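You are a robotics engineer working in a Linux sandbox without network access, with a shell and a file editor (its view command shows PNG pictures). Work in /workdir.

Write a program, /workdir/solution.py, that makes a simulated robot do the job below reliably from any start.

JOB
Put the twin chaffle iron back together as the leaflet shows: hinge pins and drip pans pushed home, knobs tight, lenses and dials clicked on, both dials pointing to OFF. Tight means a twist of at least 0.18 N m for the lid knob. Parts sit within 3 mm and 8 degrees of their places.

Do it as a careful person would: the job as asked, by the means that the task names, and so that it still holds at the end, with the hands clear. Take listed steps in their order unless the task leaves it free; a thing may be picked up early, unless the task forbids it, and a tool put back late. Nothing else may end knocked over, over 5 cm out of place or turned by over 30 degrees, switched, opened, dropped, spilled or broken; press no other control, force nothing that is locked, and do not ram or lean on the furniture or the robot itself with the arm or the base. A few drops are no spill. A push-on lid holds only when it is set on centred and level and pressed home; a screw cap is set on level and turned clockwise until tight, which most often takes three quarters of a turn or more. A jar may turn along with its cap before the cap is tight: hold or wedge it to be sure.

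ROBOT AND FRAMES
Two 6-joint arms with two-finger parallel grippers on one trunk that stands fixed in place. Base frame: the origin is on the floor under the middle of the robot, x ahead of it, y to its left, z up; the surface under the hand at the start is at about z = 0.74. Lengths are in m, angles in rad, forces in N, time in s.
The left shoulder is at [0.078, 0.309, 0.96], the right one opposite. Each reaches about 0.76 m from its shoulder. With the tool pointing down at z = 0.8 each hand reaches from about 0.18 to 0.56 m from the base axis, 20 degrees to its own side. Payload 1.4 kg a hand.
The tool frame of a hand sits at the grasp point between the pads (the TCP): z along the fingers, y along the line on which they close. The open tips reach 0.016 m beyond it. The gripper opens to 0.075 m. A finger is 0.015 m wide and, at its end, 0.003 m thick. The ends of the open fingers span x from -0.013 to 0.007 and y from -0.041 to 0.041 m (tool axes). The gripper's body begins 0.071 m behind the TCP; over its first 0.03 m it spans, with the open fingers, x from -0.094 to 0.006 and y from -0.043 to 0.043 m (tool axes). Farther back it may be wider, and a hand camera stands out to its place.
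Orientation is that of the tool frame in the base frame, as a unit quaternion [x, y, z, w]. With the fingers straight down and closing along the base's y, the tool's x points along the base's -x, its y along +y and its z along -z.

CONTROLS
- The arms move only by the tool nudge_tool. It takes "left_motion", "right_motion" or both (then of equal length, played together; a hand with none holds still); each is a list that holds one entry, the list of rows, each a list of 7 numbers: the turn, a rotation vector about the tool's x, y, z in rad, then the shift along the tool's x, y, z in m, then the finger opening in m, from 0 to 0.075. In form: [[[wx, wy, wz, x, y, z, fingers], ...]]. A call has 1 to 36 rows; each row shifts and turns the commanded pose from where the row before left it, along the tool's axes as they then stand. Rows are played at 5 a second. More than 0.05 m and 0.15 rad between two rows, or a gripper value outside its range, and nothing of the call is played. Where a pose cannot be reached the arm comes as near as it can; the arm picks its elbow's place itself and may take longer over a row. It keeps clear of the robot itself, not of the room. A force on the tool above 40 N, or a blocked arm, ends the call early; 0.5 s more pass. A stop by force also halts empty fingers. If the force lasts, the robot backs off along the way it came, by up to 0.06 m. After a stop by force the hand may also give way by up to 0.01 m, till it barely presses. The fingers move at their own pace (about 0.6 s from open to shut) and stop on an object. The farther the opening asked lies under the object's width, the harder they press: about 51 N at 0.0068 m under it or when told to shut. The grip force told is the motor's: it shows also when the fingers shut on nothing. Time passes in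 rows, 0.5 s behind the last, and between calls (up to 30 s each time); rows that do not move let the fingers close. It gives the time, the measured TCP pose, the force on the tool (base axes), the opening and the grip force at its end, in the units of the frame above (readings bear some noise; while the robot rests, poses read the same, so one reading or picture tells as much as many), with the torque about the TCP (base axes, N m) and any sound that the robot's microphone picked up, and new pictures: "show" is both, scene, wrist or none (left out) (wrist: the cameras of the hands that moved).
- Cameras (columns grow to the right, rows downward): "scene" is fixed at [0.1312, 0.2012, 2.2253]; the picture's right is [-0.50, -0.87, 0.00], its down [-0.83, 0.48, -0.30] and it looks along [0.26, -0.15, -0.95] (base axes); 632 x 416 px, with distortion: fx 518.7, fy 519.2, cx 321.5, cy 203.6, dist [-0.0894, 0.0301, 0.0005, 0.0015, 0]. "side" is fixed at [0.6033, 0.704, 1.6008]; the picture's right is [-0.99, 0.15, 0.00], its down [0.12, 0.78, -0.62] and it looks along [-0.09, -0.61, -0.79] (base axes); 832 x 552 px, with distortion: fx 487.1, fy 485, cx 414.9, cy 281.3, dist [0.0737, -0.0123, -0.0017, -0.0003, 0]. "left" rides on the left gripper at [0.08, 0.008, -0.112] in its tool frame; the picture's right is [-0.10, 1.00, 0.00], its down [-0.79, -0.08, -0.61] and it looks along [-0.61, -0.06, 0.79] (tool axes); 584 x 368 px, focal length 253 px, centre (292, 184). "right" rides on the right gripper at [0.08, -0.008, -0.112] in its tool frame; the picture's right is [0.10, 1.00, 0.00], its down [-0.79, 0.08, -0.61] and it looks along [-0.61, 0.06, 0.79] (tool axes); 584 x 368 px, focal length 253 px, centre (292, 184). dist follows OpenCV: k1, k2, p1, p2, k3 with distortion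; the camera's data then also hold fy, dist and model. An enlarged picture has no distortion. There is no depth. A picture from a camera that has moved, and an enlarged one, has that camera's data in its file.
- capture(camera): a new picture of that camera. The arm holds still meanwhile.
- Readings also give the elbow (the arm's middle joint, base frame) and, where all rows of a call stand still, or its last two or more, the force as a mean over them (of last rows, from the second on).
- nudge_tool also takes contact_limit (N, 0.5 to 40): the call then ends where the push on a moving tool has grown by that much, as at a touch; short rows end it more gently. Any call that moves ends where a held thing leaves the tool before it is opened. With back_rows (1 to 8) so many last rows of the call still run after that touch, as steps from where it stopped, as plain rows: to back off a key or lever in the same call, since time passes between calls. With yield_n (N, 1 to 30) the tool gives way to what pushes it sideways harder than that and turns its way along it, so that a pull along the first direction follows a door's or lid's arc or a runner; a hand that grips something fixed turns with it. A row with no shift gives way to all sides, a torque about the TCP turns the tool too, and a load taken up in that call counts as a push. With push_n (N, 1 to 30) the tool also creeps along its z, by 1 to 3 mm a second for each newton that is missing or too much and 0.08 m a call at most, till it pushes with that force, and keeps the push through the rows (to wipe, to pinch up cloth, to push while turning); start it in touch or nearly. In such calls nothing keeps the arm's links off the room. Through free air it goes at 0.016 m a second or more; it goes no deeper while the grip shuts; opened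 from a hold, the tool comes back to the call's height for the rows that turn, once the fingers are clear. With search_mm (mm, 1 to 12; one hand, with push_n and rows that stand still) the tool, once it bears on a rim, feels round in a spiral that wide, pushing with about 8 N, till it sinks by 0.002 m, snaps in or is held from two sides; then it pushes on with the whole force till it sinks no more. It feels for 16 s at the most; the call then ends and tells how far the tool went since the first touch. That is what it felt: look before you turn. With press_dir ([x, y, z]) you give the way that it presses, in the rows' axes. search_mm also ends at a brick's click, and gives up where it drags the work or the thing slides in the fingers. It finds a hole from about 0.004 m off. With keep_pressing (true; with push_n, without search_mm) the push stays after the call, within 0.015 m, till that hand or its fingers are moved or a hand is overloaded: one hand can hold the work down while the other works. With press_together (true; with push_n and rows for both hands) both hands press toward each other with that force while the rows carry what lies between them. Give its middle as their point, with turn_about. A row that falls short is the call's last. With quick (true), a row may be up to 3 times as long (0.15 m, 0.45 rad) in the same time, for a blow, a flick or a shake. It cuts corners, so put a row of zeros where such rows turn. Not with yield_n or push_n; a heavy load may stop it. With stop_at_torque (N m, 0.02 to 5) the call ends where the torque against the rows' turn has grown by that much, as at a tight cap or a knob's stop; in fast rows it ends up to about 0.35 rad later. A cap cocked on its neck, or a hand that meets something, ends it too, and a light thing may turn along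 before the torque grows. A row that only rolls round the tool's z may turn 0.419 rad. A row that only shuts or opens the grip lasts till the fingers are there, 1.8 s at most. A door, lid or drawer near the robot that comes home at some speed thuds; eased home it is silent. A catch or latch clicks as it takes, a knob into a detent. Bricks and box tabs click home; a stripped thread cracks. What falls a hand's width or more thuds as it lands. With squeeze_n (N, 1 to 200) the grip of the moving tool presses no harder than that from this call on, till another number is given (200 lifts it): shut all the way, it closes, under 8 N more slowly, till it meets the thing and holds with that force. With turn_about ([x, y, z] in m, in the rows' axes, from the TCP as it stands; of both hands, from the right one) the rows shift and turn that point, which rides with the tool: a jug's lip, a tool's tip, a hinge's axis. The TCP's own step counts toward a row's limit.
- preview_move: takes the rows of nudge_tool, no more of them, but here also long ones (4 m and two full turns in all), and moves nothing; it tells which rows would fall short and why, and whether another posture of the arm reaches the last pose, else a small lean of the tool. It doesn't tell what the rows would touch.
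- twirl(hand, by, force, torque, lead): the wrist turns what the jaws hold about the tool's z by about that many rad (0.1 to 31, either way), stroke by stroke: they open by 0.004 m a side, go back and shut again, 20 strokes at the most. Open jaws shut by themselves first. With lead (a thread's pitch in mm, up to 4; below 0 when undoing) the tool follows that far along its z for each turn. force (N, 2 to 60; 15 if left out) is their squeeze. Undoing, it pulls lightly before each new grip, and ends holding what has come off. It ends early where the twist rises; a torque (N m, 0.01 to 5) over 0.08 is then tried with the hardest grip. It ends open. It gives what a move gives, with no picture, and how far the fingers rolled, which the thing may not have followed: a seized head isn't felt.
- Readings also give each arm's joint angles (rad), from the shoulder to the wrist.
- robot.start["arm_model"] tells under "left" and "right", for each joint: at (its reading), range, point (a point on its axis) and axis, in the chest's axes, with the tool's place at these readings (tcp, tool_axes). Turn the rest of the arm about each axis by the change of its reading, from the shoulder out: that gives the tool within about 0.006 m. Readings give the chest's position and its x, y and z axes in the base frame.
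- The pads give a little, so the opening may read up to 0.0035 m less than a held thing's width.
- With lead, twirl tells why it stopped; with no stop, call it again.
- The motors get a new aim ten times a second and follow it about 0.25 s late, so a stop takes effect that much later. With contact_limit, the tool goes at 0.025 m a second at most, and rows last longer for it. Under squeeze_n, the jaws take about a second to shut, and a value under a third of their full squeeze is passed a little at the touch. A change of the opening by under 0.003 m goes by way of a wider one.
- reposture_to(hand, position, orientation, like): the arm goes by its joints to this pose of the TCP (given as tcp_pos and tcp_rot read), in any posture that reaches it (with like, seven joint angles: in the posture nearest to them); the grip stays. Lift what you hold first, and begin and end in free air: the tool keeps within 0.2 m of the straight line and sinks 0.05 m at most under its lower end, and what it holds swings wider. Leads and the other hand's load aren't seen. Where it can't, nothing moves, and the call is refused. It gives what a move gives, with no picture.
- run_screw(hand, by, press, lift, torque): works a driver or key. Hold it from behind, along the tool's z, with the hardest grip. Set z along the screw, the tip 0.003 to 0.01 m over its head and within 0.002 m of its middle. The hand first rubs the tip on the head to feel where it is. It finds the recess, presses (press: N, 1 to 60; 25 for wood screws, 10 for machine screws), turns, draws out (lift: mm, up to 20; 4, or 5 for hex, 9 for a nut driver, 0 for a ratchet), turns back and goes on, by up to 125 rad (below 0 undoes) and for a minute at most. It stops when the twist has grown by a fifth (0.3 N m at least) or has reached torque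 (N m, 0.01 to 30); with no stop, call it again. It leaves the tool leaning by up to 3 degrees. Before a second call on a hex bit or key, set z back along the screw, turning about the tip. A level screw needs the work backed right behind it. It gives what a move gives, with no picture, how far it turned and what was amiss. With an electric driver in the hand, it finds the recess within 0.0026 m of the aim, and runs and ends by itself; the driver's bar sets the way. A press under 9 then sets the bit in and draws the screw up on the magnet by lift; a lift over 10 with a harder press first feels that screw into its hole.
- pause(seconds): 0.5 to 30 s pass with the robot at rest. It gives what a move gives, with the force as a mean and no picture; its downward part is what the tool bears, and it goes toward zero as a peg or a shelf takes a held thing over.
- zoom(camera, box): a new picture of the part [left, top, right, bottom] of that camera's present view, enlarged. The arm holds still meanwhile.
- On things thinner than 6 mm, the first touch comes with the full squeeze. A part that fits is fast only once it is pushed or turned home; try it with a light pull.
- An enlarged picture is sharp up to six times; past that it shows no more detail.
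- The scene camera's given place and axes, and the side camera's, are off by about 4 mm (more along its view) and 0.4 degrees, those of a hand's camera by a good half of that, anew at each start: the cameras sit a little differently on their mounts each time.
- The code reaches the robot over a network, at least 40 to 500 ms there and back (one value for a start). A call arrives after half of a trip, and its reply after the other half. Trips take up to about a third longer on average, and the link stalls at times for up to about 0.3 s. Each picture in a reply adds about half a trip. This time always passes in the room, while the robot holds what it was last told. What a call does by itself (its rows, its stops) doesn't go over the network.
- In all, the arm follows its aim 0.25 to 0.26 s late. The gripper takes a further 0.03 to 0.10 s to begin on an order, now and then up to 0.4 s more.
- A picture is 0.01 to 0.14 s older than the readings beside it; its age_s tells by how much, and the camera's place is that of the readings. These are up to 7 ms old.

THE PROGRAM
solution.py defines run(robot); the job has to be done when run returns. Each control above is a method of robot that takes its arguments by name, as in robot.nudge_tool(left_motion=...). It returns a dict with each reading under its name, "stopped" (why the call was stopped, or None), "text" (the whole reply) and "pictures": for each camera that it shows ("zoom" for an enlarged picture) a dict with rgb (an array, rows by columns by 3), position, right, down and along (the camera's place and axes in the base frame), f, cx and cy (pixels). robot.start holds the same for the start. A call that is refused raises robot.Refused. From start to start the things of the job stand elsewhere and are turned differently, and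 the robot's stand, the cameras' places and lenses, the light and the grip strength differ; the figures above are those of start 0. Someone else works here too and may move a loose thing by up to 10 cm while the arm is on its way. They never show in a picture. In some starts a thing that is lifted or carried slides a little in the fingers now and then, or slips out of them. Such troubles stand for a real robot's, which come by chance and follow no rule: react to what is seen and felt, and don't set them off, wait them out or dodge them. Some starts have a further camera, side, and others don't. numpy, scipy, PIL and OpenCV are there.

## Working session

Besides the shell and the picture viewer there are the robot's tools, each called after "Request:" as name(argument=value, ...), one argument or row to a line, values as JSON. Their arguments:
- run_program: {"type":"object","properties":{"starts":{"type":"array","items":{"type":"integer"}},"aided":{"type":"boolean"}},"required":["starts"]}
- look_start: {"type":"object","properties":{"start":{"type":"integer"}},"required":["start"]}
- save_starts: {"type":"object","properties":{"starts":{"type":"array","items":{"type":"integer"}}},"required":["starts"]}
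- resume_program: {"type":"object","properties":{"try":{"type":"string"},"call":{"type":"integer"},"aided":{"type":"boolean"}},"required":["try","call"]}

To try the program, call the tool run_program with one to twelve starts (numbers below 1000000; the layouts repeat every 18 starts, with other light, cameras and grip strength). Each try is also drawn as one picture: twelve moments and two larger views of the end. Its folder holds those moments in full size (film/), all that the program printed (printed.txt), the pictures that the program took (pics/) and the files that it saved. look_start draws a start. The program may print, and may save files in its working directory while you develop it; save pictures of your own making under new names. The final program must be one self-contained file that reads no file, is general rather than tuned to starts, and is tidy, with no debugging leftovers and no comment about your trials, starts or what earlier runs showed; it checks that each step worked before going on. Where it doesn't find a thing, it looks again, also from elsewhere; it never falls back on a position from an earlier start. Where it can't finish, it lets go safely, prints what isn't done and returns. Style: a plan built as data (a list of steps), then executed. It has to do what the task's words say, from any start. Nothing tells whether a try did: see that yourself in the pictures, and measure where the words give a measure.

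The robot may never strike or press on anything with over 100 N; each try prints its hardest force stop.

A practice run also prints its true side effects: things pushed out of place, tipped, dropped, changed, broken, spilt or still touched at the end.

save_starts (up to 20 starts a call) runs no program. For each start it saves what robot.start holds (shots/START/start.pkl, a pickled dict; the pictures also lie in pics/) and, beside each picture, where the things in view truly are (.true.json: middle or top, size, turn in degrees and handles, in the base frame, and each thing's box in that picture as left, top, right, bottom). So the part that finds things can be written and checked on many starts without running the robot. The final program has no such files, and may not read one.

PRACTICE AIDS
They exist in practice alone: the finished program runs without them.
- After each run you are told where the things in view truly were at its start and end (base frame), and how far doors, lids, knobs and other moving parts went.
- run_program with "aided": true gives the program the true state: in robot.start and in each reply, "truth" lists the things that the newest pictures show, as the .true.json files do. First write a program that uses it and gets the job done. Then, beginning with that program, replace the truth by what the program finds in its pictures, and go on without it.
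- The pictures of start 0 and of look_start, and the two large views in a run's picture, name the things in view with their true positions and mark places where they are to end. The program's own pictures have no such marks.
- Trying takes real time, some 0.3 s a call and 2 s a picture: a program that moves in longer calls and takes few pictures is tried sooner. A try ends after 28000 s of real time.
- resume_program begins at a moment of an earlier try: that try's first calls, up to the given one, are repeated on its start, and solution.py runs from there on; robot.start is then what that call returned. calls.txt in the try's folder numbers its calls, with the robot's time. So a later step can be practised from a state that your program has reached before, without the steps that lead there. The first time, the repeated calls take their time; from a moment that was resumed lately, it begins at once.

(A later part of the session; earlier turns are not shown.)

Request:
run_program(
  starts=[11,12,14,15,16,17,4,13],
  aided=true,
)

```text
start 11: the program ran to its end; ended at 2602 s after 1173 calls; force stops 0; side effects: none; picture: runs/032_start11/film.png
truly, at the start (base frame, m): twin chaffle iron base middle [0.534, -0.02, 0.781], turned -90.0 degrees; heating ring middle [0.542, 0.37, 0.744], turned 119.0 degrees; lower waffle plate middle [0.544, 0.201, 0.748], turned -93.0 degrees; upper waffle plate middle [0.389, 0.471, 0.764], turned -84.0 degrees; teal iron lid middle [0.694, 0.374, 0.755], turned -87.0 degrees; hinge pin middle [0.695, -0.095, 0.748], turned 131.0 degrees; drip pan middle [0.685, 0.227, 0.75], turned 9.0 degrees; heating ring middle [0.425, -0.372, 0.744], turned 163.0 degrees; lower waffle plate middle [0.472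, -0.266, 0.748], turned -89.0 degrees; upper waffle plate middle [0.372, -0.477, 0.764], turned 89.0 degrees; yellow iron lid middle [0.647, -0.503, 0.755], turned -70.0 degrees; hinge pin middle [0.383, -0.138, 0.748], turned -65.0 degrees; drip pan middle [0.664, -0.249, 0.75], turned -178.0 degrees; lid knob middle [0.383, -0.006, 0.75], turned 18.0 degrees; heat dial middle [0.356, 0.333, 0.749], turned -177.0 degrees; lamp lens middle [0.317, -0.061, 0.747], turned -23.0 degrees
truly, at the end (base frame, m): twin chaffle iron base middle [0.536, 0.01, 0.781], turned -91.0 degrees; heating ring middle [0.55, 0.083, 0.778], turned 115.0 degrees; lower waffle plate middle [0.533, 0.084, 0.792], turned -90.0 degrees; upper waffle plate middle [0.561, 0.083, 0.82], turned -90.0 degrees; teal iron lid middle [0.565, 0.083, 0.817], turned -89.0 degrees; hinge pin middle [0.625, -0.074, 0.811], turned 89.0 degrees; drip pan middle [0.447, -0.062, 0.76], turned -91.0 degrees; heating ring middle [0.55, -0.065, 0.778], turned -101.0 degrees; lower waffle plate middle [0.531, -0.064, 0.792], turned -90.0 degrees; upper waffle plate middle [0.559, -0.065, 0.82], turned -90.0 degrees; yellow iron lid middle [0.563, -0.064, 0.817], turned -90.0 degrees; hinge pin middle [0.627, 0.092, 0.811], turned -91.0 degrees; drip pan middle [0.449, 0.086, 0.76], turned -91.0 degrees; lid knob middle [0.551, 0.083, 0.843], turned 36.0 degrees; heat dial middle [0.456, 0.131, 0.783], turned -93.0 degrees; lamp lens middle [0.454, -0.017, 0.781], turned 25.0 degrees

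start 12: the program ran to its end; ended at 3956 s after 2015 calls; force stops 0; side effects: none; picture: runs/032_start12/film.png
truly, at the start (base frame, m): twin chaffle iron base middle [0.534, -0.02, 0.781], turned -90.0 degrees; heating ring middle [0.375, 0.119, 0.744], turned 171.0 degrees; lower waffle plate middle [0.526, 0.216, 0.748], turned 93.0 degrees; upper waffle plate middle [0.408, 0.416, 0.764], turned 29.0 degrees; teal iron lid middle [0.638, 0.396, 0.755], turned 151.0 degrees; hinge pin middle [0.342, 0.209, 0.748], turned 158.0 degrees; drip pan middle [0.79, 0.266, 0.75], turned 76.0 degrees; heating ring middle [0.318, -0.282, 0.744], turned 73.0 degrees; lower waffle plate middle [0.471, -0.274, 0.748], turned -3.0 degrees; upper waffle plate middle [0.382, -0.441, 0.764], turned -119.0 degrees; yellow iron lid middle [0.705, -0.462, 0.755], turned 16.0 degrees; hinge pin middle [0.69, -0.208, 0.748], turned -129.0 degrees; drip pan middle [0.657, -0.316, 0.75], turned -87.0 degrees; lid knob middle [0.302, -0.135, 0.75], turned -135.0 degrees; heat dial middle [0.372, 0.025, 0.749], turned -104.0 degrees; lamp lens middle [0.343, -0.06, 0.747], turned 80.0 degrees
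truly, at the end (base frame, m): twin chaffle iron base middle [0.534, -0.02, 0.781], turned -90.0 degrees; lower waffle plate middle [0.531, 0.054, 0.792], turned -89.0 degrees; upper waffle plate middle [0.559, 0.054, 0.82], turned -89.0 degrees; teal iron lid middle [0.638, 0.396, 0.755], turned 151.0 degrees; hinge pin middle [0.342, 0.209, 0.748], turned 158.0 degrees; drip pan middle [0.79, 0.266, 0.75], turned 76.0 degrees; heating ring middle [0.548, -0.093, 0.778], turned 164.0 degrees; lower waffle plate middle [0.531, -0.094, 0.788], turned 89.0 degrees; upper waffle plate middle [0.559, -0.093, 0.819], turned -90.0 degrees; yellow iron lid middle [0.705, -0.462, 0.755], turned 16.0 degrees; hinge pin middle [0.69, -0.208, 0.748], turned -129.0 degrees; drip pan middle [0.657, -0.316, 0.75], turned -87.0 degrees; lid knob middle [0.302, -0.135, 0.75], turned -135.0 degrees; heat dial middle [0.372, 0.025, 0.749], turned -104.0 degrees; lamp lens middle [0.343, -0.06, 0.747], turned 80.0 degrees; lid knob middle [0.311, -0.011, 0.75], turned -165.0 degrees
GAVEUP fit the upper plate (right)

start 14: the program ran to its end; ended at 4374 s after 1701 calls; force stops 0; side effects: none; picture: runs/032_start14/film.png
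truly, at the start (base frame, m): twin chaffle iron base middle [0.577, -0.172, 0.781], turned 4.0 degrees; heating ring middle [0.363, 0.102, 0.744], turned -120.0 degrees; lower waffle plate middle [0.498, 0.176, 0.748], turned -79.0 degrees; upper waffle plate middle [0.384, 0.345, 0.764], turned 66.0 degrees; teal iron lid middle [0.706, 0.241, 0.755], turned -26.0 degrees; hinge pin middle [0.499, 0.053, 0.748], turned -41.0 degrees; drip pan middle [0.644, 0.007, 0.75], turned 115.0 degrees; heating ring middle [0.352, -0.328, 0.744], turned 127.0 degrees; lower waffle plate middle [0.492, -0.41, 0.748], turned -92.0 degrees; upper waffle plate middle [0.343, -0.541, 0.764], turned -91.0 degrees; yellow iron lid middle [0.569, -0.598, 0.755], turned 138.0 degrees; hinge pin middle [0.659, -0.36, 0.748], turned 119.0 degrees; drip pan middle [0.761, -0.432, 0.75], turned -161.0 degrees; lid knob middle [0.304, -0.111, 0.75], turned -135.0 degrees; heat dial middle [0.429, 0.016, 0.749], turned 12.0 degrees; lamp lens middle [0.476, -0.002, 0.747], turned 17.0 degrees
truly, at the end (base frame, m): twin chaffle iron base middle [0.534, -0.175, 0.781], turned 4.0 degrees; heating ring middle [0.608, -0.157, 0.778], turned 134.0 degrees; lower waffle plate middle [0.61, -0.175, 0.792], turned 3.0 degrees; upper waffle plate middle [0.609, -0.148, 0.82], turned 5.0 degrees; teal iron lid middle [0.459, -0.153, 0.817], turned 3.0 degrees; hinge pin middle [0.446, -0.091, 0.811], turned 4.0 degrees; drip pan middle [0.465, -0.268, 0.76], turned 4.0 degrees; heating ring middle [0.461, -0.166, 0.778], turned 85.0 degrees; lower waffle plate middle [0.461, -0.184, 0.792], turned 2.0 degrees; upper waffle plate middle [0.459, -0.155, 0.82], turned 3.0 degrees; yellow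 iron lid middle [0.607, -0.143, 0.817], turned 5.0 degrees; hinge pin middle [0.612, -0.081, 0.811], turned -177.0 degrees; drip pan middle [0.612, -0.259, 0.76], turned 4.0 degrees; lid knob middle [0.459, -0.165, 0.843], turned 87.0 degrees; heat dial middle [0.659, -0.25, 0.783], turned 3.0 degrees; lamp lens middle [0.512, -0.259, 0.781], turned 49.0 degrees

start 15: the program ran to its end; ended at 7862 s after 4511 calls; force stops 0; side effects: none; picture: runs/032_start15/film.png
truly, at the start (base frame, m): twin chaffle iron base middle [0.533, 0.016, 0.781], turned -92.0 degrees; heating ring middle [0.324, 0.288, 0.744], turned -162.0 degrees; lower waffle plate middle [0.479, 0.268, 0.748], turned -93.0 degrees; upper waffle plate middle [0.423, 0.431, 0.764], turned 139.0 degrees; teal iron lid middle [0.722, 0.438, 0.755], turned 123.0 degrees; hinge pin middle [0.688, -0.011, 0.748], turned 57.0 degrees; drip pan middle [0.658, 0.289, 0.75], turned -102.0 degrees; heating ring middle [0.325, -0.216, 0.744], turned 23.0 degrees; lower waffle plate middle [0.451, -0.226, 0.748], turned -89.0 degrees; upper waffle plate middle [0.379, -0.374, 0.764], turned 23.0 degrees; yellow iron lid middle [0.573, -0.383, 0.755], turned 80.0 degrees; hinge pin middle [0.701, -0.347, 0.748], turned -47.0 degrees; drip pan middle [0.709, -0.237, 0.75], turned -95.0 degrees; lid knob middle [0.3, 0.171, 0.75], turned 32.0 degrees; heat dial middle [0.392, 0.038, 0.749], turned 178.0 degrees; lamp lens middle [0.291, 0.113, 0.747], turned 62.0 degrees
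truly, at the end (base frame, m): twin chaffle iron base middle [0.419, -0.159, 0.781], turned -88.0 degrees; heating ring middle [0.431, -0.085, 0.778], turned -58.0 degrees; lower waffle plate middle [0.411, -0.086, 0.792], turned -87.0 degrees; upper waffle plate middle [0.445, -0.231, 0.82], turned -88.0 degrees; teal iron lid middle [0.445, -0.084, 0.817], turned -87.0 degrees; hinge pin middle [0.511, -0.239, 0.811], turned 92.0 degrees; drip pan middle [0.658, 0.289, 0.75], turned -102.0 degrees; lower waffle plate middle [0.417, -0.234, 0.792], turned -88.0 degrees; upper waffle plate middle [0.441, -0.084, 0.82], turned -88.0 degrees; yellow iron lid middle [0.449, -0.232, 0.817], turned -87.0 degrees; hinge pin middle [0.506, -0.072, 0.811], turned -88.0 degrees; drip pan middle [0.709, -0.237, 0.75], turned -95.0 degrees; lid knob middle [0.435, -0.232, 0.843], turned 18.0 degrees; heat dial middle [0.411, 0.204, 0.749], turned 179.0 degrees; lamp lens middle [0.16, -0.096, 0.054], turned -15.0 degrees; lid knob middle [0.431, -0.084, 0.843], turned -79.0 degrees
GAVEUP fit the lamp lens (left)

start 16: the program ran to its end; ended at 4000 s after 2031 calls; force stops 0; side effects: none; picture: runs/032_start16/film.png
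truly, at the start (base frame, m): twin chaffle iron base middle [0.55, -0.011, 0.781], turned -90.0 degrees; heating ring middle [0.339, 0.255, 0.744], turned 77.0 degrees; lower waffle plate middle [0.481, 0.214, 0.748], turned -83.0 degrees; upper waffle plate middle [0.42, 0.44, 0.764], turned 178.0 degrees; teal iron lid middle [0.695, 0.411, 0.755], turned -98.0 degrees; hinge pin middle [0.619, 0.221, 0.748], turned -113.0 degrees; drip pan middle [0.71, 0.261, 0.75], turned -6.0 degrees; heating ring middle [0.299, -0.096, 0.744], turned -95.0 degrees; lower waffle plate middle [0.479, -0.276, 0.748], turned -96.0 degrees; upper waffle plate middle [0.377, -0.469, 0.764], turned -97.0 degrees; yellow iron lid middle [0.567, -0.445, 0.755], turned -107.0 degrees; hinge pin middle [0.368, -0.108, 0.748], turned 101.0 degrees; drip pan middle [0.625, -0.27, 0.75], turned -78.0 degrees; lid knob middle [0.386, 0.084, 0.75], turned 159.0 degrees; heat dial middle [0.438, 0.338, 0.749], turned 108.0 degrees; lamp lens middle [0.336, 0.18, 0.747], turned 168.0 degrees
truly, at the end (base frame, m): twin chaffle iron base middle [0.515, -0.013, 0.781], turned -91.0 degrees; heating ring middle [0.531, 0.061, 0.778], turned 125.0 degrees; lower waffle plate middle [0.512, 0.06, 0.792], turned -92.0 degrees; upper waffle plate middle [0.541, 0.061, 0.82], turned -92.0 degrees; teal iron lid middle [0.545, 0.06, 0.817], turned -91.0 degrees; hinge pin middle [0.607, 0.069, 0.811], turned -90.0 degrees; drip pan middle [0.71, 0.261, 0.75], turned -6.0 degrees; heating ring middle [0.528, -0.087, 0.778], turned 124.0 degrees; lower waffle plate middle [0.511, -0.087, 0.792], turned -91.0 degrees; upper waffle plate middle [0.54, -0.087, 0.82], turned -91.0 degrees; yellow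 iron lid middle [0.542, -0.088, 0.817], turned -90.0 degrees; hinge pin middle [0.604, -0.097, 0.811], turned 89.0 degrees; drip pan middle [0.625, -0.27, 0.75], turned -78.0 degrees; lid knob middle [0.502, -0.201, 0.75], turned -69.0 degrees; heat dial middle [0.438, 0.338, 0.749], turned 108.0 degrees; lamp lens middle [0.336, 0.18, 0.747], turned 168.0 degrees
GAVEUP fit the lid knob (right)

start 17: the program ran to its end; ended at 3755 s after 1347 calls; force stops 0; side effects: none; picture: runs/032_start17/film.png
truly, at the start (base frame, m): twin chaffle iron base middle [0.534, -0.07, 0.781], turned -90.0 degrees; heating ring middle [0.314, 0.091, 0.744], turned -97.0 degrees; lower waffle plate middle [0.557, 0.178, 0.748], turned 78.0 degrees; upper waffle plate middle [0.327, 0.386, 0.764], turned -103.0 degrees; teal iron lid middle [0.554, 0.392, 0.755], turned 13.0 degrees; hinge pin middle [0.69, -0.02, 0.748], turned 3.0 degrees; drip pan middle [0.753, 0.251, 0.75], turned 72.0 degrees; heating ring middle [0.303, -0.304, 0.744], turned 167.0 degrees; lower waffle plate middle [0.479, -0.308, 0.748], turned -84.0 degrees; upper waffle plate middle [0.424, -0.469, 0.764], turned 5.0 degrees; yellow iron lid middle [0.639, -0.44, 0.755], turned 178.0 degrees; hinge pin middle [0.358, -0.145, 0.748], turned -156.0 degrees; drip pan middle [0.679, -0.281, 0.75], turned 7.0 degrees; lid knob middle [0.418, 0.16, 0.75], turned -13.0 degrees; heat dial middle [0.685, 0.057, 0.749], turned 153.0 degrees; lamp lens middle [0.339, -0.367, 0.747], turned -165.0 degrees
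truly, at the end (base frame, m): twin chaffle iron base middle [0.38, -0.05, 0.781], turned -93.0 degrees; heating ring middle [0.399, 0.023, 0.778], turned -39.0 degrees; lower waffle plate middle [0.373, -0.124, 0.792], turned -93.0 degrees; upper waffle plate middle [0.404, 0.03, 0.82], turned -39.0 degrees; teal iron lid middle [0.412, 0.023, 0.817], turned -92.0 degrees; hinge pin middle [0.467, -0.137, 0.811], turned 87.0 degrees; drip pan middle [0.753, 0.251, 0.75], turned 72.0 degrees; heating ring middle [0.392, -0.124, 0.778], turned -88.0 degrees; lower waffle plate middle [0.38, 0.023, 0.792], turned -94.0 degrees; upper waffle plate middle [0.401, -0.126, 0.82], turned -92.0 degrees; yellow iron lid middle [0.404, -0.125, 0.817], turned -92.0 degrees; hinge pin middle [0.474, 0.029, 0.811], turned -92.0 degrees; drip pan middle [0.679, -0.281, 0.75], turned 7.0 degrees; lid knob middle [0.398, 0.022, 0.843], turned -117.0 degrees; heat dial middle [0.685, 0.057, 0.749], turned 153.0 degrees; lamp lens middle [0.339, -0.367, 0.747], turned -165.0 degrees
GAVEUP fit the lamp lens (left)

start 4: the program ran to its end; ended at 3097 s after 1416 calls; force stops 0; side effects: none; picture: runs/032_start4/film.png
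truly, at the start (base frame, m): twin chaffle iron base middle [0.579, -0.065, 0.781], turned 177.0 degrees; heating ring middle [0.488, 0.098, 0.744], turned -174.0 degrees; lower waffle plate middle [0.488, 0.21, 0.748], turned -91.0 degrees; upper waffle plate middle [0.396, 0.437, 0.764], turned 91.0 degrees; teal iron lid middle [0.566, 0.389, 0.755], turned 109.0 degrees; hinge pin middle [0.694, 0.333, 0.748], turned 126.0 degrees; drip pan middle [0.657, 0.171, 0.75], turned -174.0 degrees; heating ring middle [0.371, -0.093, 0.744], turned 94.0 degrees; lower waffle plate middle [0.487, -0.272, 0.748], turned -82.0 degrees; upper waffle plate middle [0.383, -0.437, 0.764], turned -6.0 degrees; yellow iron lid middle [0.598, -0.476, 0.755], turned 175.0 degrees; hinge pin middle [0.524, -0.366, 0.748], turned 7.0 degrees; drip pan middle [0.651, -0.277, 0.75], turned -154.0 degrees; lid knob middle [0.364, -0.161, 0.75], turned 119.0 degrees; heat dial middle [0.325, 0.168, 0.749], turned -5.0 degrees; lamp lens middle [0.293, -0.011, 0.747], turned -118.0 degrees
truly, at the end (base frame, m): twin chaffle iron base middle [0.566, -0.047, 0.781], turned 174.0 degrees; heating ring middle [0.49, -0.054, 0.778], turned -161.0 degrees; lower waffle plate middle [0.64, -0.05, 0.792], turned 174.0 degrees; upper waffle plate middle [0.489, -0.063, 0.82], turned 175.0 degrees; teal iron lid middle [0.636, -0.083, 0.817], turned 175.0 degrees; hinge pin middle [0.474, -0.128, 0.811], turned -6.0 degrees; drip pan middle [0.656, 0.174, 0.75], turned -176.0 degrees; heating ring middle [0.638, -0.069, 0.778], turned 30.0 degrees; lower waffle plate middle [0.493, -0.033, 0.792], turned 174.0 degrees; upper waffle plate middle [0.636, -0.079, 0.82], turned 175.0 degrees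; yellow iron lid middle [0.489, -0.066, 0.817], turned 175.0 degrees; hinge pin middle [0.638, -0.145, 0.811], turned 174.0 degrees; drip pan middle [0.651, -0.277, 0.75], turned -154.0 degrees; lid knob middle [0.49, -0.053, 0.843], turned 74.0 degrees; heat dial middle [0.325, 0.168, 0.749], turned -5.0 degrees; lamp lens middle [0.593, 0.027, 0.782], turned -44.0 degrees
GAVEUP fit the lamp lens (left)

start 13: the program ran to its end; ended at 4411 s after 2197 calls; force stops 1, the hardest at 40 N; side effects: none; picture: runs/032_start13/film.png
truly, at the start (base frame, m): twin chaffle iron base middle [0.527, 0.068, 0.781], turned -89.0 degrees; heating ring middle [0.361, 0.255, 0.744], turned 178.0 degrees; lower waffle plate middle [0.544, 0.337, 0.748], turned -5.0 degrees; upper waffle plate middle [0.312, 0.531, 0.764], turned 2.0 degrees; teal iron lid middle [0.518, 0.522, 0.755], turned -153.0 degrees; hinge pin middle [0.767, 0.393, 0.748], turned -89.0 degrees; drip pan middle [0.693, 0.268, 0.75], turned -177.0 degrees; heating ring middle [0.366, -0.124, 0.744], turned 177.0 degrees; lower waffle plate middle [0.571, -0.162, 0.748], turned -84.0 degrees; upper waffle plate middle [0.417, -0.397, 0.764], turned -11.0 degrees; yellow iron lid middle [0.561, -0.399, 0.755], turned -2.0 degrees; hinge pin middle [0.688, -0.001, 0.748], turned 140.0 degrees; drip pan middle [0.724, -0.256, 0.75], turned 136.0 degrees; lid knob middle [0.369, -0.041, 0.75], turned 69.0 degrees; heat dial middle [0.328, 0.174, 0.749], turned -158.0 degrees; lamp lens middle [0.386, 0.423, 0.747], turned -170.0 degrees
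truly, at the end (base frame, m): twin chaffle iron base middle [0.439, -0.11, 0.781], turned -81.0 degrees; heating ring middle [0.443, -0.035, 0.778], turned 90.0 degrees; lower waffle plate middle [0.424, -0.038, 0.792], turned -81.0 degrees; upper waffle plate middle [0.474, -0.18, 0.82], turned -81.0 degrees; teal iron lid middle [0.454, -0.033, 0.817], turned -80.0 degrees; hinge pin middle [0.515, -0.015, 0.811], turned -81.0 degrees; drip pan middle [0.693, 0.268, 0.75], turned -177.0 degrees; heating ring middle [0.465, -0.181, 0.778], turned -125.0 degrees; lower waffle plate middle [0.446, -0.184, 0.792], turned -81.0 degrees; upper waffle plate middle [0.45, -0.033, 0.82], turned -83.0 degrees; yellow iron lid middle [0.478, -0.179, 0.817], turned -81.0 degrees; hinge pin middle [0.542, -0.178, 0.811], turned 99.0 degrees; drip pan middle [0.724, -0.256, 0.75], turned 136.0 degrees; lid knob middle [0.385, 0.072, 0.75], turned 96.0 degrees; heat dial middle [0.277, 0.11, 0.749], turned -151.0 degrees; lamp lens middle [0.386, 0.423, 0.747], turned -170.0 degrees
GAVEUP fit the lid knob (left)
```

```bash
cd /workdir; for s in 11 14 4; do echo "== $s"; grep -E "SETBACK|FAULT|LOST|DROPPED|TRACED|GAVEUP|END|Error|  true" runs/032_start$s/log.txt | cut -c1-170 | head -60; done
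```

```text
== 11
  DROPPED lower plate rel [ 19. -88. 116.]
  SETBACK fit the lower plate (right) dropped on purpose t=398 call=191
  LOST lower plate [556.2 -79.2 856.4] t=399 call=192
    true lower waffle plate [-4. 74. 52.] tilt 0 yaw -91.0
    true lower waffle plate [  -4. -119.   58.] tilt 0 yaw -90.0
  TRACED lower plate rel [  -3. -119.   58.] tilt 0 yaw -90 t=444 cpu=75
  SETBACK fit the lower plate (right) the lower plate is not where it was t=555 call=258
    true lower waffle plate [-4. 74. 52.] tilt 0 yaw -91.0
    true lower waffle plate [-118. -279.    8.] tilt 0 yaw -123.0
  TRACED lower plate rel [-118. -279.    8.] tilt 0 yaw -122 t=594 cpu=112
  DROPPED teal lid rel [ 18.  78. 133.]
  SETBACK fit the teal lid (left) dropped on purpose t=865 call=393
  LOST teal lid [555.1  86.2 872.9] t=866 call=394
    true teal iron lid [ 33. 161.  52.] tilt 43 yaw -96.0
  TRACED teal lid rel [ 33. 162.  52.] tilt 43 yaw -95 t=918 cpu=181
  DROPPED hinge pin rel [ 124. -112.   88.]
  SETBACK fit the hinge pin (right) dropped on purpose t=1308 call=594
  LOST hinge pin [ 661.5 -103.7  827.4] t=1309 call=595
    true hinge pin [ 139. -110.    8.] tilt 0 yaw 113.0
    true hinge pin [92. 81. 71.] tilt 8 yaw -90.0
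  TRACED hinge pin rel [ 140. -109.    8.] tilt 0 yaw 112 t=1352 cpu=237
  FAULT teal lid (left) aside t=1724 call=767
  FAULT yellow lid (right) aside t=1982 call=878
END t=2602 cpu=319 mem=245
== 14
  DROPPED heating ring rel [ 57.  62. 114.]
  SETBACK fit the heating ring (right) dropped on purpose t=180 call=75
  LOST heating ring [ 636.6 -110.4  853.8] t=182 call=76
    true heating ring [ 19. 117.  26.] tilt 61 yaw -169.0
    true heating ring [-74.  10.  38.] tilt 0 yaw 85.0
  TRACED heating ring rel [ 17. 120.  26.] tilt 60 yaw -75 t=312 cpu=66
  SETBACK bring the base within reach the right arm was stopped: stopped in row 8 (right hand): the held thing left the tool; the commanded pose is now the measured one t
  DROPPED lower plate rel [-72.   6. 103.]
  SETBACK fit the lower plate (left) dropped on purpose t=717 call=274
  LOST lower plate [ 464.6 -170.3  844.3] t=719 call=275
    true lower waffle plate [-36. 351.   8.] tilt 0 yaw -79.0
    true lower waffle plate [-59. -44.  58.] tilt 0 yaw -12.0
  TRACED lower plate rel [-59. -44.  58.] tilt 0 yaw -12 t=765 cpu=155
  DROPPED lower plate rel [-104.  305.   34.]
  SETBACK fit the lower plate (right) dropped on purpose t=1011 call=388
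  LOST lower plate [432.6 129.7 774.4] t=1012 call=389
    true lower waffle plate [-82. 317.   8.] tilt 0 yaw -60.0
    true lower waffle plate [-73.  -8.  52.] tilt 0 yaw 4.0
  TRACED lower plate rel [-87. 332.   8.] tilt 0 yaw -109 t=1054 cpu=199
  DROPPED upper plate rel [-74.   8. 125.]
  SETBACK fit the upper plate (left) dropped on purpose t=1242 call=483
  LOST upper plate [ 462.7 -167.3  864.9] t=1243 call=484
    true upper waffle plate [-150.  520.   24.] tilt 0 yaw 66.0
    true upper waffle plate [-75.   4.  82.] tilt 2 yaw 1.0
  TRACED upper plate rel [-76.   4.  82.] tilt 3 yaw 0 t=1289 cpu=246
  DROPPED teal lid rel [  4.  70. 135.]
  SETBACK fit the teal lid (left) dropped on purpose t=1674 call=652
  LOST teal lid [ 541.3 -105.7  874.6] t=1675 call=653
    true teal iron lid [ 28. 153.  47.] tilt 46 yaw -6.0
  TRACED teal lid rel [ 25. 154.  48.] tilt 47 yaw -17 t=1737 cpu=324
  DROPPED hinge pin rel [-83. 138.  54.]
  SETBACK fit the hinge pin (left) dropped on purpose t=2146 call=824
  LOST hinge pin [454.2 -39.3 794.3] t=2147 call=825
    true hinge pin [-53. 130.   8.] tilt 180 yaw -16.0
    true hinge pin [ 125. -185.    8.] tilt 0 yaw 119.0
  TRACED hinge pin rel [-54. 131.   8.] tilt 0 yaw -16 t=2194 cpu=392
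  DROPPED lid knob rel [-75.  11. 145.]
  SETBACK fit the lid knob (left) dropped on purpose t=2607 call=991
  LOST lid knob [ 461.8 -164.2  885.7] t=2609 call=992
    true lid knob [-230.   64.   10.] tilt 0 yaw -135.0
  TRACED lid knob rel [-81.  37.  94.] tilt 27 yaw -36 t=2650 cpu=447
  FAULT teal lid (left) aside t=3015 call=1147
  FAULT yellow lid (right) aside t=3340 call=1277
  DROPPED heat dial rel [-77.  63. 126.]
  SETBACK fit the heat dial (left) dropped on purpose t=3526 call=1367
  LOST heat dial [ 459.  -112.8  866.2] t=3527 call=1368
    true heat dial [-80. 118.   9.] tilt 0 yaw 9.0
END t=4373 cpu=618 mem=246
== 4
  SETBACK bring the base within reach the lid knob is not where it was t=210 call=97
    true lid knob [-215.  -96.   10.] tilt 0 yaw 119.0
  TRACED lid knob rel [-235.  123.   10.] tilt 0 yaw 136 t=247 cpu=46
  SETBACK bring the base within reach the right arm was stopped: stopped in row 10 (right hand): the held thing left the tool; the commanded pose is now the measured one 
  DROPPED lower plate rel [ 78. -26. 101.]
  SETBACK fit the lower plate (left) dropped on purpose t=396 call=193
  LOST lower plate [657.1 -67.4 843.9] t=398 call=194
    true lower waffle plate [73. -3. 52.] tilt 0 yaw 174.0
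    true lower waffle plate [ -79. -225.    8.] tilt 0 yaw -82.0
  TRACED lower plate rel [73. -3. 52.] tilt 0 yaw 175 t=442 cpu=104
  SETBACK fit the upper plate (left) the right arm was stopped: stopped in row 20 (right hand): the held thing left the tool; the commanded pose is now the measured one t
  LOST upper plate [ 546.3 -340.6  799.5] t=736 call=353
    true upper waffle plate [-170.  484.   24.] tilt 0 yaw 91.0
    true upper waffle plate [-105. -345.   33.] tilt 10 yaw 129.0
  TRACED upper plate rel [-106. -345.   32.] tilt 9 yaw 129 t=772 cpu=168
  DROPPED teal lid rel [ 84.   3. 144.]
  SETBACK fit the teal lid (left) dropped on purpose t=1029 call=509
  LOST teal lid [664.4 -36.7 883.1] t=1030 call=510
    true teal iron lid [ 89. 115.  50.] tilt 30 yaw 174.0
  TRACED teal lid rel [ 89. 115.  50.] tilt 30 yaw 173 t=1083 cpu=233
  SETBACK fit the lid knob (left) the fingers did not close on the lid knob t=1632 call=812
    true lid knob [-230. -116.   10.] tilt 0 yaw 117.0
  TRACED lid knob rel [-230. -113.   10.] tilt 0 yaw 137 t=1670 cpu=310
  SETBACK fit the lid knob (left) the fingers did not close on the lid knob t=1732 call=853
    true lid knob [-268. -107.   10.] tilt 0 yaw 119.0
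  TRACED lid knob rel [-268. -103.   10.] tilt 0 yaw 38 t=1772 cpu=345
  SETBACK fit the lid knob (left) the fingers did not close on the lid knob t=1837 call=893
    true lid knob [-268. -107.   10.] tilt 0 yaw 119.0
  TRACED lid knob rel [-253.  115.   10.] tilt 0 yaw 38 t=1878 cpu=377
  FAULT teal lid (left) aside t=2242 call=1070
  FAULT yellow lid (right) aside t=2464 call=1179
  DROPPED lamp lens rel [35. 77. 87.]
  SETBACK fit the lamp lens (left) dropped on purpose t=2536 call=1221
  LOST lamp lens [615.3  37.3 827.4] t=2538 call=1222
    true lamp lens [27. 74. 42.] tilt 87 yaw -44.0
  TRACED lamp lens rel [28. 73. 41.] tilt 92 yaw 135 t=2579 cpu=437
  SETBACK fit the lamp lens (left) the lamp lens cannot be put aside t=2609 call=1247
    true lamp lens [27. 74. 42.] tilt 87 yaw -44.0
  TRACED lamp lens rel [27. 75. 42.] tilt 93 yaw 94 t=2639 cpu=470
  SETBACK fit the lamp lens (left) the lamp lens cannot be put aside t=2669 call=1268
    true lamp lens [27. 74. 42.] tilt 87 yaw -44.0
  TRACED lamp lens rel [27. 76. 43.] tilt 86 yaw -46 t=2700 cpu=502
  SETBACK fit the lamp lens (left) the lamp lens cannot be put aside t=2730 call=1289
    true lamp lens [27. 74. 42.] tilt 87 yaw -44.0
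  TRACED lamp lens rel [27. 74. 41.] tilt 93 yaw 112 t=2760 cpu=534
  SETBACK fit the lamp lens (left) the lamp lens cannot be put aside t=2790 call=1310
    true lamp lens [27. 74. 42.] tilt 87 yaw -44.0
  TRACED lamp lens rel [28. 73. 41.] tilt 93 yaw 91 t=2820 cpu=566
  SETBACK fit the lamp lens (left) the lamp lens cannot be put aside t=2850 call=1331
    true lamp lens [27. 74. 42.] tilt 87 yaw -44.0
  TRACED lamp lens rel [28. 74. 41.] tilt 93 yaw 135 t=2880 cpu=598
  SETBACK fit the lamp lens (left) the lamp lens cannot be put aside t=2909 call=1352
    true lamp lens [27. 74. 42.] tilt 87 yaw -44.0
  TRACED lamp lens rel [27. 74. 42.] tilt 86 yaw -48 t=2940 cpu=631
  SETBACK fit the lamp lens (left) the lamp lens cannot be put aside t=2971 call=1373
    true lamp lens [27. 74. 42.] tilt 87 yaw -44.0
  TRACED lamp lens rel [26. 76. 43.] tilt 87 yaw -35 t=3001 cpu=664
  SETBACK fit the lamp lens (left) the lamp lens cannot be put aside t=3031 call=1394
    true lamp lens [27. 74. 42.] tilt 87 yaw -44.0
  TRACED lamp lens rel [28. 72. 40.] tilt 93 yaw 128 t=3062 cpu=696
```

```bash
cd /workdir; for s in 12 16 ; do echo "== $s"; grep -E "SETBACK|FAULT|LOST|DROPPED|TRACED|GAVEUP|END|Error|  true|TRUTH-ODD" runs/032_start$s/log.txt | grep -v "on purpose" | grep -v LOST| sed 's/SETBACK fit the/SB/; s/ call=.*//; s/ cpu=.*//' | cut -c1-130 | awk '!s[$0]++' | head -64; done
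```

```text
== 12
  DROPPED lower plate rel [ 25. -68. 122.]
    true lower waffle plate [ -8. 236.   8.] tilt 0 yaw 93.0
    true lower waffle plate [  13. -243.    7.] tilt 177 yaw 78.0
  TRUTH-ODD lower waffle plate [0.547, -0.263, 0.747] yaw 78.0 tilt 177
  FAULT lower plate (left) high t=434
  SB lower plate (left) the lower plate (left) does not go in t=532
    true lower waffle plate [-100. -223.    7.] tilt 177 yaw 41.0
  TRUTH-ODD lower waffle plate [0.434, -0.243, 0.747] yaw 41.0 tilt 177
  DROPPED lower plate rel [   4. -115.   91.]
    true lower waffle plate [-3. 74. 52.] tilt 0 yaw -90.0
    true lower waffle plate [ -40. -157.   36.] tilt 145 yaw 62.0
  TRACED lower plate rel [ -41. -159.   39.] tilt 35 yaw -114 t=817
  TRUTH-ODD lower waffle plate [0.494, -0.177, 0.776] yaw 62.0 tilt 145
  TRUTH-ODD lower waffle plate [0.485, -0.244, 0.747] yaw 60.0 tilt 177
  FAULT lower plate (right) high t=950
  SB lower plate (right) the lower plate (right) does not go in t=1050
    true lower waffle plate [  23. -252.    7.] tilt 177 yaw 160.0
  TRACED lower plate rel [  17. -249.    8.] tilt 0 yaw -40 t=1114
  TRUTH-ODD lower waffle plate [0.557, -0.272, 0.747] yaw 160.0 tilt 177
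  FAULT lower plate (right) high t=1195
  SB lower plate (right) the fingers did not close on the lower plate t=1210
  TRUTH-ODD lower waffle plate [0.527, -0.094, 0.788] yaw 90.0 tilt 171
  FAULT lower plate (right) high t=1248
  SB lower plate (right) the lower plate (right) does not go in t=1353
    true lower waffle plate [  11. -225.    7.] tilt 177 yaw 62.0
  TRACED lower plate rel [   9. -224.    8.] tilt 0 yaw -116 t=1412
  TRUTH-ODD lower waffle plate [0.545, -0.245, 0.747] yaw 62.0 tilt 177
  FAULT lower plate (right) high t=1491
  SB lower plate (right) the lower plate (right) does not go in t=1588
    true lower waffle plate [   0. -242.    7.] tilt 177 yaw 140.0
  TRACED lower plate rel [  -1. -242.    8.] tilt 0 yaw -41 t=1653
  TRUTH-ODD lower waffle plate [0.534, -0.262, 0.747] yaw 140.0 tilt 177
  FAULT lower plate (right) high t=1743
  FAULT lower plate (right) high t=1832
  SB lower plate (right) the lower plate (right) does not go in t=1952
    true lower waffle plate [-168. -197.    7.] tilt 177 yaw 53.0
  TRUTH-ODD lower waffle plate [0.366, -0.217, 0.747] yaw 53.0 tilt 177
  FAULT lower plate (right) high t=2128
  SB lower plate (right) the lower plate (right) does not go in t=2228
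    true lower waffle plate [  -8. -229.    7.] tilt 177 yaw 78.0
  TRACED lower plate rel [  -9. -234.    8.] tilt 0 yaw -88 t=2286
  TRUTH-ODD lower waffle plate [0.526, -0.249, 0.747] yaw 78.0 tilt 177
  SB upper plate (right) the upper plate (right) does not go in t=2559
    true upper waffle plate [25. 74. 80.] tilt 0 yaw -89.0
    true upper waffle plate [  12. -242.   24.] tilt 0 yaw -141.0
  TRACED upper plate rel [  12. -243.   24.] tilt 0 yaw -141 t=2622
  TRUTH-ODD lower waffle plate [0.528, -0.094, 0.788] yaw 90.0 tilt 171
  FAULT upper plate (right) high t=2728
  FAULT upper plate (right) high t=2792
  FAULT upper plate (right) high t=2850
  FAULT upper plate (right) high t=2959
  FAULT upper plate (right) high t=3012
  SB upper plate (right) the upper plate (right) does not go in t=3119
    true upper waffle plate [  35. -226.   24.] tilt 0 yaw -39.0
  TRACED upper plate rel [  35. -225.   24.] tilt 0 yaw -39 t=3188
  TRUTH-ODD lower waffle plate [0.531, -0.094, 0.788] yaw 90.0 tilt 171
  FAULT upper plate (right) high t=3301
  SB upper plate (right) the upper plate (right) does not go in t=3417
    true upper waffle plate [   6. -243.   24.] tilt 0 yaw 180.0
  TRACED upper plate rel [   6. -244.   24.] tilt 0 yaw 180 t=3487
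  TRUTH-ODD lower waffle plate [0.531, -0.094, 0.788] yaw 90.0 tilt 172
  SB upper plate (right) the upper plate (right) does not go in t=3653
    true upper waffle plate [  26. -244.   24.] tilt 0 yaw 180.0
  TRACED upper plate rel [  26. -245.   24.] tilt 0 yaw 180 t=3723
== 16
  DROPPED heating ring rel [ 18. -71.  90.]
    true heating ring [15. 74. 38.] tilt 0 yaw 127.0
    true heating ring [ -4. -76.  45.] tilt 13 yaw -169.0
  TRACED heating ring rel [ -5. -76.  46.] tilt 14 yaw -36 t=206
  TRUTH-ODD heating ring [0.546, -0.087, 0.785] yaw -169.0 tilt 13
  SB heating ring (right) the right arm was stopped: stopped in row 25 (right hand): the held thing left the tool; the commanded p
    true heating ring [-131. -182.    4.] tilt 0 yaw -150.0
  TRACED heating ring rel [-132. -182.    4.] tilt 0 yaw 76 t=300
  SB lower plate (left) the fingers did not close on the lower plate t=568
    true lower waffle plate [ 17. 239.   8.] tilt 0 yaw -83.0
    true lower waffle plate [ -36. -263.    8.] tilt 0 yaw -96.0
  TRACED lower plate rel [ 18. 239.   8.] tilt 0 yaw -84 t=611
  SB lower plate (left) the left arm was stopped: stopped in row 12 (left hand): the held thing left the tool; the commanded pose 
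    true lower waffle plate [  7. 215.   8.] tilt 0 yaw -81.0
  TRACED lower plate rel [  8. 222.   8.] tilt 0 yaw -107 t=814
  DROPPED yellow lid rel [ 20. -83. 138.]
    true yellow iron lid [  36. -161.   49.] tilt 44 yaw -106.0
  TRACED yellow lid rel [  35. -162.   49.] tilt 44 yaw -101 t=1324
  TRUTH-ODD yellow iron lid [0.551, -0.174, 0.789] yaw -106.0 tilt 44
  DROPPED hinge pin rel [100. 155.  77.]
    true hinge pin [105. 202.   8.] tilt 0 yaw -105.0
    true hinge pin [-147.  -95.    8.] tilt 0 yaw 101.0
  TRACED hinge pin rel [102. 203.  14.] tilt 19 yaw -114 t=1665
  SB hinge pin (left) the right arm was stopped: stopped in row 8 (right hand): the held thing left the tool; the commanded pose i
    true lid knob [-197.  237.   10.] tilt 0 yaw 139.0
  TRACED lid knob rel [-197. -143.   10.] tilt 0 yaw -160 t=1805
  FAULT teal lid (left) aside t=2340
  DROPPED lid knob rel [-15.  33. 124.]
    true lid knob [-78. 143.  44.] tilt 180 yaw 13.0
  TRUTH-ODD lid knob [0.437, 0.13, 0.784] yaw 13.0 tilt 180
  TRACED lid knob rel [-76. 142.  42.] tilt 2 yaw 123 t=2643
  TRUTH-ODD lid knob [0.398, 0.174, 0.75] yaw -90.0 tilt 178
  SB lid knob (right) the lid knob (right) does not go in t=2834
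    true lid knob [  61. -190.   10.] tilt 180 yaw -111.0
  TRACED lid knob rel [  63. -189.   10.] tilt 0 yaw 11 t=2889
  TRUTH-ODD lid knob [0.576, -0.203, 0.75] yaw -111.0 tilt 180
  SB lid knob (right) the lid knob (right) does not go in t=3026
    true lid knob [ -15. -191.   10.] tilt 180 yaw -52.0
  TRACED lid knob rel [ -13. -191.   10.] tilt 0 yaw 75 t=3081
  TRUTH-ODD lid knob [0.5, -0.204, 0.75] yaw -52.0 tilt 180
  FAULT yellow lid (right) aside t=3133
  SB lid knob (right) the lid knob (right) does not go in t=3259
    true lid knob [ -15. -189.   10.] tilt 180 yaw -87.0
  TRACED lid knob rel [ -13. -189.   10.] tilt 0 yaw -9 t=3314
  TRUTH-ODD lid knob [0.5, -0.202, 0.75] yaw -87.0 tilt 180
  SB lid knob (right) the lid knob (right) does not go in t=3457
    true lid knob [   4. -191.   10.] tilt 180 yaw -119.0
  TRACED lid knob rel [   6. -190.   10.] tilt 0 yaw -42 t=3515
  TRUTH-ODD lid knob [0.519, -0.204, 0.75] yaw -119.0 tilt 180
  FAULT yellow lid (right) aside t=3569
  SB lid knob (right) the lid knob (right) does not go in t=3704
    true lid knob [   5. -191.   10.] tilt 179 yaw -97.0
  TRACED lid knob rel [   7. -191.   10.] tilt 0 yaw 156 t=3761
  TRUTH-ODD lid knob [0.52, -0.204, 0.75] yaw -97.0 tilt 179
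  FAULT yellow lid (right) aside t=3834
  SB lid knob (right) the lid knob (right) does not go in t=3966
GAVEUP fit the lid knob (right)
END t=4000
```

```bash
cd /workdir; for s in 13 17 15; do echo "== $s"; grep -E "SETBACK|FAULT|LOST|DROPPED|TRACED|GAVEUP|END|Error|TRUTH-ODD" runs/032_start$s/log.txt | grep -v "on purpose" | grep -v LOST| sed 's/SETBACK fit the/SB/; s/ call=.*//; s/ cpu=.*//; s/arm was stopped: stopped in row//' | cut -c1-120 | awk '{k=$0; sub(/ t=[0-9]*/,"",k)} !s[k]++' | head -42; done
```

```text
== 13
  SETBACK bring the base within reach the left  25 (left hand): the held thing left the tool; the commanded pose is now 
  DROPPED lower plate rel [ 20.  95. 105.]
  TRACED lower plate rel [ 46. 191.  29.] tilt 22 yaw -55 t=755
  TRUTH-ODD lower waffle plate [0.485, 0.081, 0.769] yaw -52.0 tilt 22
  SB lower plate (left) the left  19 (left hand): the held thing left the tool; the commanded pose is now the measured o
  TRACED lower plate rel [ 10. 184.  29.] tilt 24 yaw -73 t=1105
  TRUTH-ODD lower waffle plate [0.448, 0.074, 0.769] yaw -71.0 tilt 24
  DROPPED upper plate rel [143. 431.  70.]
  TRACED upper plate rel [105. 500.  24.] tilt 0 yaw -30 t=1650
  DROPPED hinge pin rel [ 48. 205.  60.]
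  TRACED hinge pin rel [ 68. 236.   8.] tilt 0 yaw 111 t=2263
  DROPPED lid knob rel [  3.  75. 147.]
  TRUTH-ODD lid knob [0.442, -0.035, 0.846] yaw -98.0 tilt 0
  SB lid knob (left) the lid knob (left) does not go in t=2890
  TRACED lid knob rel [-58. 179.  10.] tilt 0 yaw 107 t=2955
  SB lid knob (left) the right  1 (right hand): the force on the tool passed its limit at 40 N (the readings are from af
  TRACED lid knob rel [-113.  179.   10.] tilt 0 yaw -174 t=3252
  FAULT teal lid (left) aside t=3361
  TRACED lid knob rel [-35. 189.  10.] tilt 0 yaw 75 t=3575
  TRUTH-ODD lid knob [0.44, -0.031, 0.846] yaw -111.0 tilt 0
  TRACED lid knob rel [-42. 192.  10.] tilt 0 yaw 112 t=3942
  TRACED lid knob rel [-51. 182.  10.] tilt 0 yaw -169 t=4224
GAVEUP fit the lid knob (left)
END t=4410
== 17
  SB heating ring (left) the heating ring is not where it was t=126
  TRACED heating ring rel [-220.  111.    4.] tilt 0 yaw -167 t=169
  DROPPED upper plate rel [ 29.  96. 120.]
  TRACED upper plate rel [ 47. 174.  52.] tilt 30 yaw 174 t=750
  TRUTH-ODD upper waffle plate [0.439, 0.133, 0.785] yaw -83.0 tilt 30
  TRUTH-ODD upper waffle plate [0.508, 0.186, 0.764] yaw -126.0 tilt 0
  DROPPED upper plate rel [ 19. -86. 125.]
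  TRUTH-ODD upper waffle plate [0.4, 0.033, 0.82] yaw -1.0 tilt 0
  TRUTH-ODD upper waffle plate [0.429, -0.239, 0.784] yaw -78.0 tilt 23
  TRUTH-ODD upper waffle plate [0.436, -0.25, 0.781] yaw -84.0 tilt 21
  SB upper plate (right) the upper plate is not where it was t=1315
  TRACED upper plate rel [  56. -200.   41.] tilt 21 yaw -85 t=1361
  DROPPED teal lid rel [ 94. 156. 114.]
  TRACED teal lid rel [137. 218.  15.] tilt 0 yaw -82 t=1700
  DROPPED hinge pin rel [218. -91.  34.]
  TRACED hinge pin rel [261. -33.   8.] tilt 0 yaw 17 t=2204
  FAULT teal lid (left) aside t=2690
  FAULT yellow lid (right) aside t=2974
  DROPPED lamp lens rel [-78.  38.  87.]
  TRACED lamp lens rel [-70. -42.  42.] tilt 85 yaw 118 t=3108
  SB lamp lens (left) the lamp lens cannot be put aside t=3138
  TRACED lamp lens rel [-70. -41.  40.] tilt 85 yaw 151 t=3182
  TRACED lamp lens rel [-71. -43.  41.] tilt 86 yaw 171 t=3272
  TRACED lamp lens rel [-70. -41.  41.] tilt 85 yaw 171 t=3346
  TRACED lamp lens rel [-69. -41.  40.] tilt 85 yaw 171 t=3422
  TRACED lamp lens rel [-70. -41.  41.] tilt 86 yaw 172 t=3490
  TRACED lamp lens rel [-70. -42.  42.] tilt 86 yaw 171 t=3565
  TRACED lamp lens rel [-70. -41.  40.] tilt 85 yaw 171 t=3638
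  TRACED lamp lens rel [-71. -42.  42.] tilt 85 yaw 171 t=3707
GAVEUP fit the lamp lens (left)
END t=3736
== 15
  DROPPED heating ring rel [10. 90. 83.]
  TRACED heating ring rel [ -4. 122.  55.] tilt 0 yaw 26 t=152
  SETBACK bring the base within reach the right  13 (right hand): the held thing left the tool; the commanded pose is no
  SETBACK bring the base within reach the right  12 (right hand): the held thing left the tool; the commanded pose is no
  SETBACK bring the base within reach the right  11 (right hand): the held thing left the tool; the commanded pose is no
  DROPPED lower plate rel [ 19.  87. 113.]
  TRACED lower plate rel [ 12. 197.  24.] tilt 22 yaw -105 t=1632
  TRUTH-ODD lower waffle plate [0.432, 0.037, 0.764] yaw -107.0 tilt 22
  DROPPED lower plate rel [  53. -150.  103.]
  TRACED lower plate rel [  39. -207.   27.] tilt 4 yaw -82 t=2163
  TRUTH-ODD yellow iron lid [0.573, -0.383, 0.755] yaw 80.0 tilt 0
  FAULT upper plate (left) aside t=2576
  DROPPED teal lid rel [237. 584.  35.]
  TRACED teal lid rel [254. 592.  15.] tilt 0 yaw 96 t=2804
  SB hinge pin (left) the fingers did not close on the hinge pin t=3286
  TRACED hinge pin rel [ 282. -189.    8.] tilt 0 yaw -46 t=3327
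  SB hinge pin (left) the hinge pin (left) does not go in t=3733
  TRACED hinge pin rel [ 30. 214.   8.] tilt 0 yaw -60 t=3788
  DROPPED lid knob rel [ -2.  97. 131.]
  FAULT teal lid (left) aside t=4754
  DROPPED lid knob rel [ 24. 100. 137.]
  FAULT yellow lid (right) aside t=5300
  DROPPED lamp lens rel [-82.  23.  87.]
  TRACED lamp lens rel [-72.  49.  40.] tilt 2 yaw -68 t=5405
  TRUTH-ODD lamp lens [0.346, -0.11, 0.781] yaw 132.0 tilt 180
  TRUTH-ODD lamp lens [0.276, -0.169, 0.747] yaw 120.0 tilt 180
  SB lamp lens (left) the lamp lens (left) does not go in t=5736
  TRACED lamp lens rel [-141.  -18.    7.] tilt 0 yaw 81 t=5788
  TRUTH-ODD lamp lens [0.276, -0.175, 0.747] yaw 120.0 tilt 180
  TRACED lamp lens rel [-103.  187.    7.] tilt 0 yaw 33 t=6105
  TRUTH-ODD lamp lens [0.317, 0.03, 0.747] yaw 47.0 tilt 180
  TRACED lamp lens rel [-142.  -11.    7.] tilt 0 yaw -95 t=6424
  TRUTH-ODD lamp lens [0.276, -0.169, 0.747] yaw 63.0 tilt 180
  TRACED lamp lens rel [-142.  -11.    7.] tilt 0 yaw -102 t=6748
  TRUTH-ODD lamp lens [0.275, -0.169, 0.747] yaw -158.0 tilt 180
  TRACED lamp lens rel [-42. 190.   7.] tilt 0 yaw 44 t=7070
  TRUTH-ODD lamp lens [0.375, 0.032, 0.747] yaw 178.0 tilt 179
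  TRUTH-ODD heat dial [0.392, 0.207, 0.749] yaw 117.0 tilt 0
  SB lamp lens (left) the fingers did not close on the lamp lens t=7276
  TRACED lamp lens rel [-53. 192.   7.] tilt 0 yaw -144 t=7317
  TRUTH-ODD lamp lens [0.365, 0.034, 0.747] yaw 153.0 tilt 180
  TRACED lamp lens rel [-35. 102.  92.] tilt 90 yaw 61 t=7554
```

```bash
cd /workdir; grep -H -B3 "the held thing left the tool" runs/0[23]*/log.txt | grep -E "SETBACK" | sed 's/arm was stopped: stopped in//; s/: the held thing.*t=/ t=/' | cut -c1-150; echo; for s in 4 13 16; do grep -A1 "SETBACK.*held thing" runs/032_start$s/log.txt | grep LOST; done; grep -c "wide" runs/032*/log.txt
```

```text
runs/027_start2/log.txt-  SETBACK lid knob (left) the base is not where it was
runs/030_start2/log.txt:  SETBACK fit the lid knob (right) the right  row 8 (right hand) t=1820 call=787
runs/030_start2/log.txt:  SETBACK fit the lid knob (right) the right  row 21 (right hand) t=1947 call=841
runs/030_start2/log.txt:  SETBACK fit the lid knob (right) the right  row 18 (right hand) t=2042 call=886
runs/031_start10/log.txt:  SETBACK fit the lid knob (left) the right  row 19 (right hand) t=1107 call=544
runs/031_start13/log.txt:  SETBACK fit the heating ring (right) the left  row 18 (left hand) t=175 call=75
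runs/031_start9/log.txt:  SETBACK bring the base within reach the left  row 15 (left hand) t=350 call=159
runs/031_start9/log.txt:  SETBACK bring the base within reach the left  row 8 (left hand) t=416 call=197
runs/032_start13/log.txt:  SETBACK bring the base within reach the left  row 25 (left hand) t=366 call=172
runs/032_start13/log.txt:  SETBACK fit the lower plate (left) the left  row 19 (left hand) t=1060 call=540
runs/032_start14/log.txt:  SETBACK bring the base within reach the right  row 8 (right hand) t=554 call=200
runs/032_start15/log.txt:  SETBACK bring the base within reach the right  row 13 (right hand) t=528 call=265
runs/032_start15/log.txt:  SETBACK bring the base within reach the right  row 12 (right hand) t=867 call=477
runs/032_start15/log.txt:  SETBACK bring the base within reach the right  row 11 (right hand) t=1155 call=671
runs/032_start16/log.txt:  SETBACK fit the heating ring (right) the right  row 25 (right hand) t=264 call=117
runs/032_start16/log.txt:  SETBACK fit the lower plate (left) the left  row 12 (left hand) t=769 call=371
runs/032_start16/log.txt:  SETBACK fit the hinge pin (left) the right  row 8 (right hand) t=1764 call=892
runs/032_start4/log.txt:  SETBACK bring the base within reach the right  row 10 (right hand) t=312 call=145
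runs/032_start4/log.txt:  SETBACK fit the upper plate (left) the right  row 20 (right hand) t=735 call=352

  LOST upper plate [ 546.3 -340.6  799.5] t=736 call=353
  LOST lower plate [471.8  11.6 853.9] t=1060 call=541
  LOST heating ring [ 417.2 -201.   774.6] t=265 call=118
  LOST lower plate [553.1 126.3 846.2] t=770 call=372
  LOST lid knob [ 321.2 -150.7  766.1] t=1765 call=893
runs/032_start11/log.txt:0
runs/032_start12/log.txt:2
runs/032_start13/log.txt:0
runs/032_start14/log.txt:0
runs/032_start15/log.txt:0
runs/032_start16/log.txt:0
runs/032_start17/log.txt:1
runs/032_start4/log.txt:0
```

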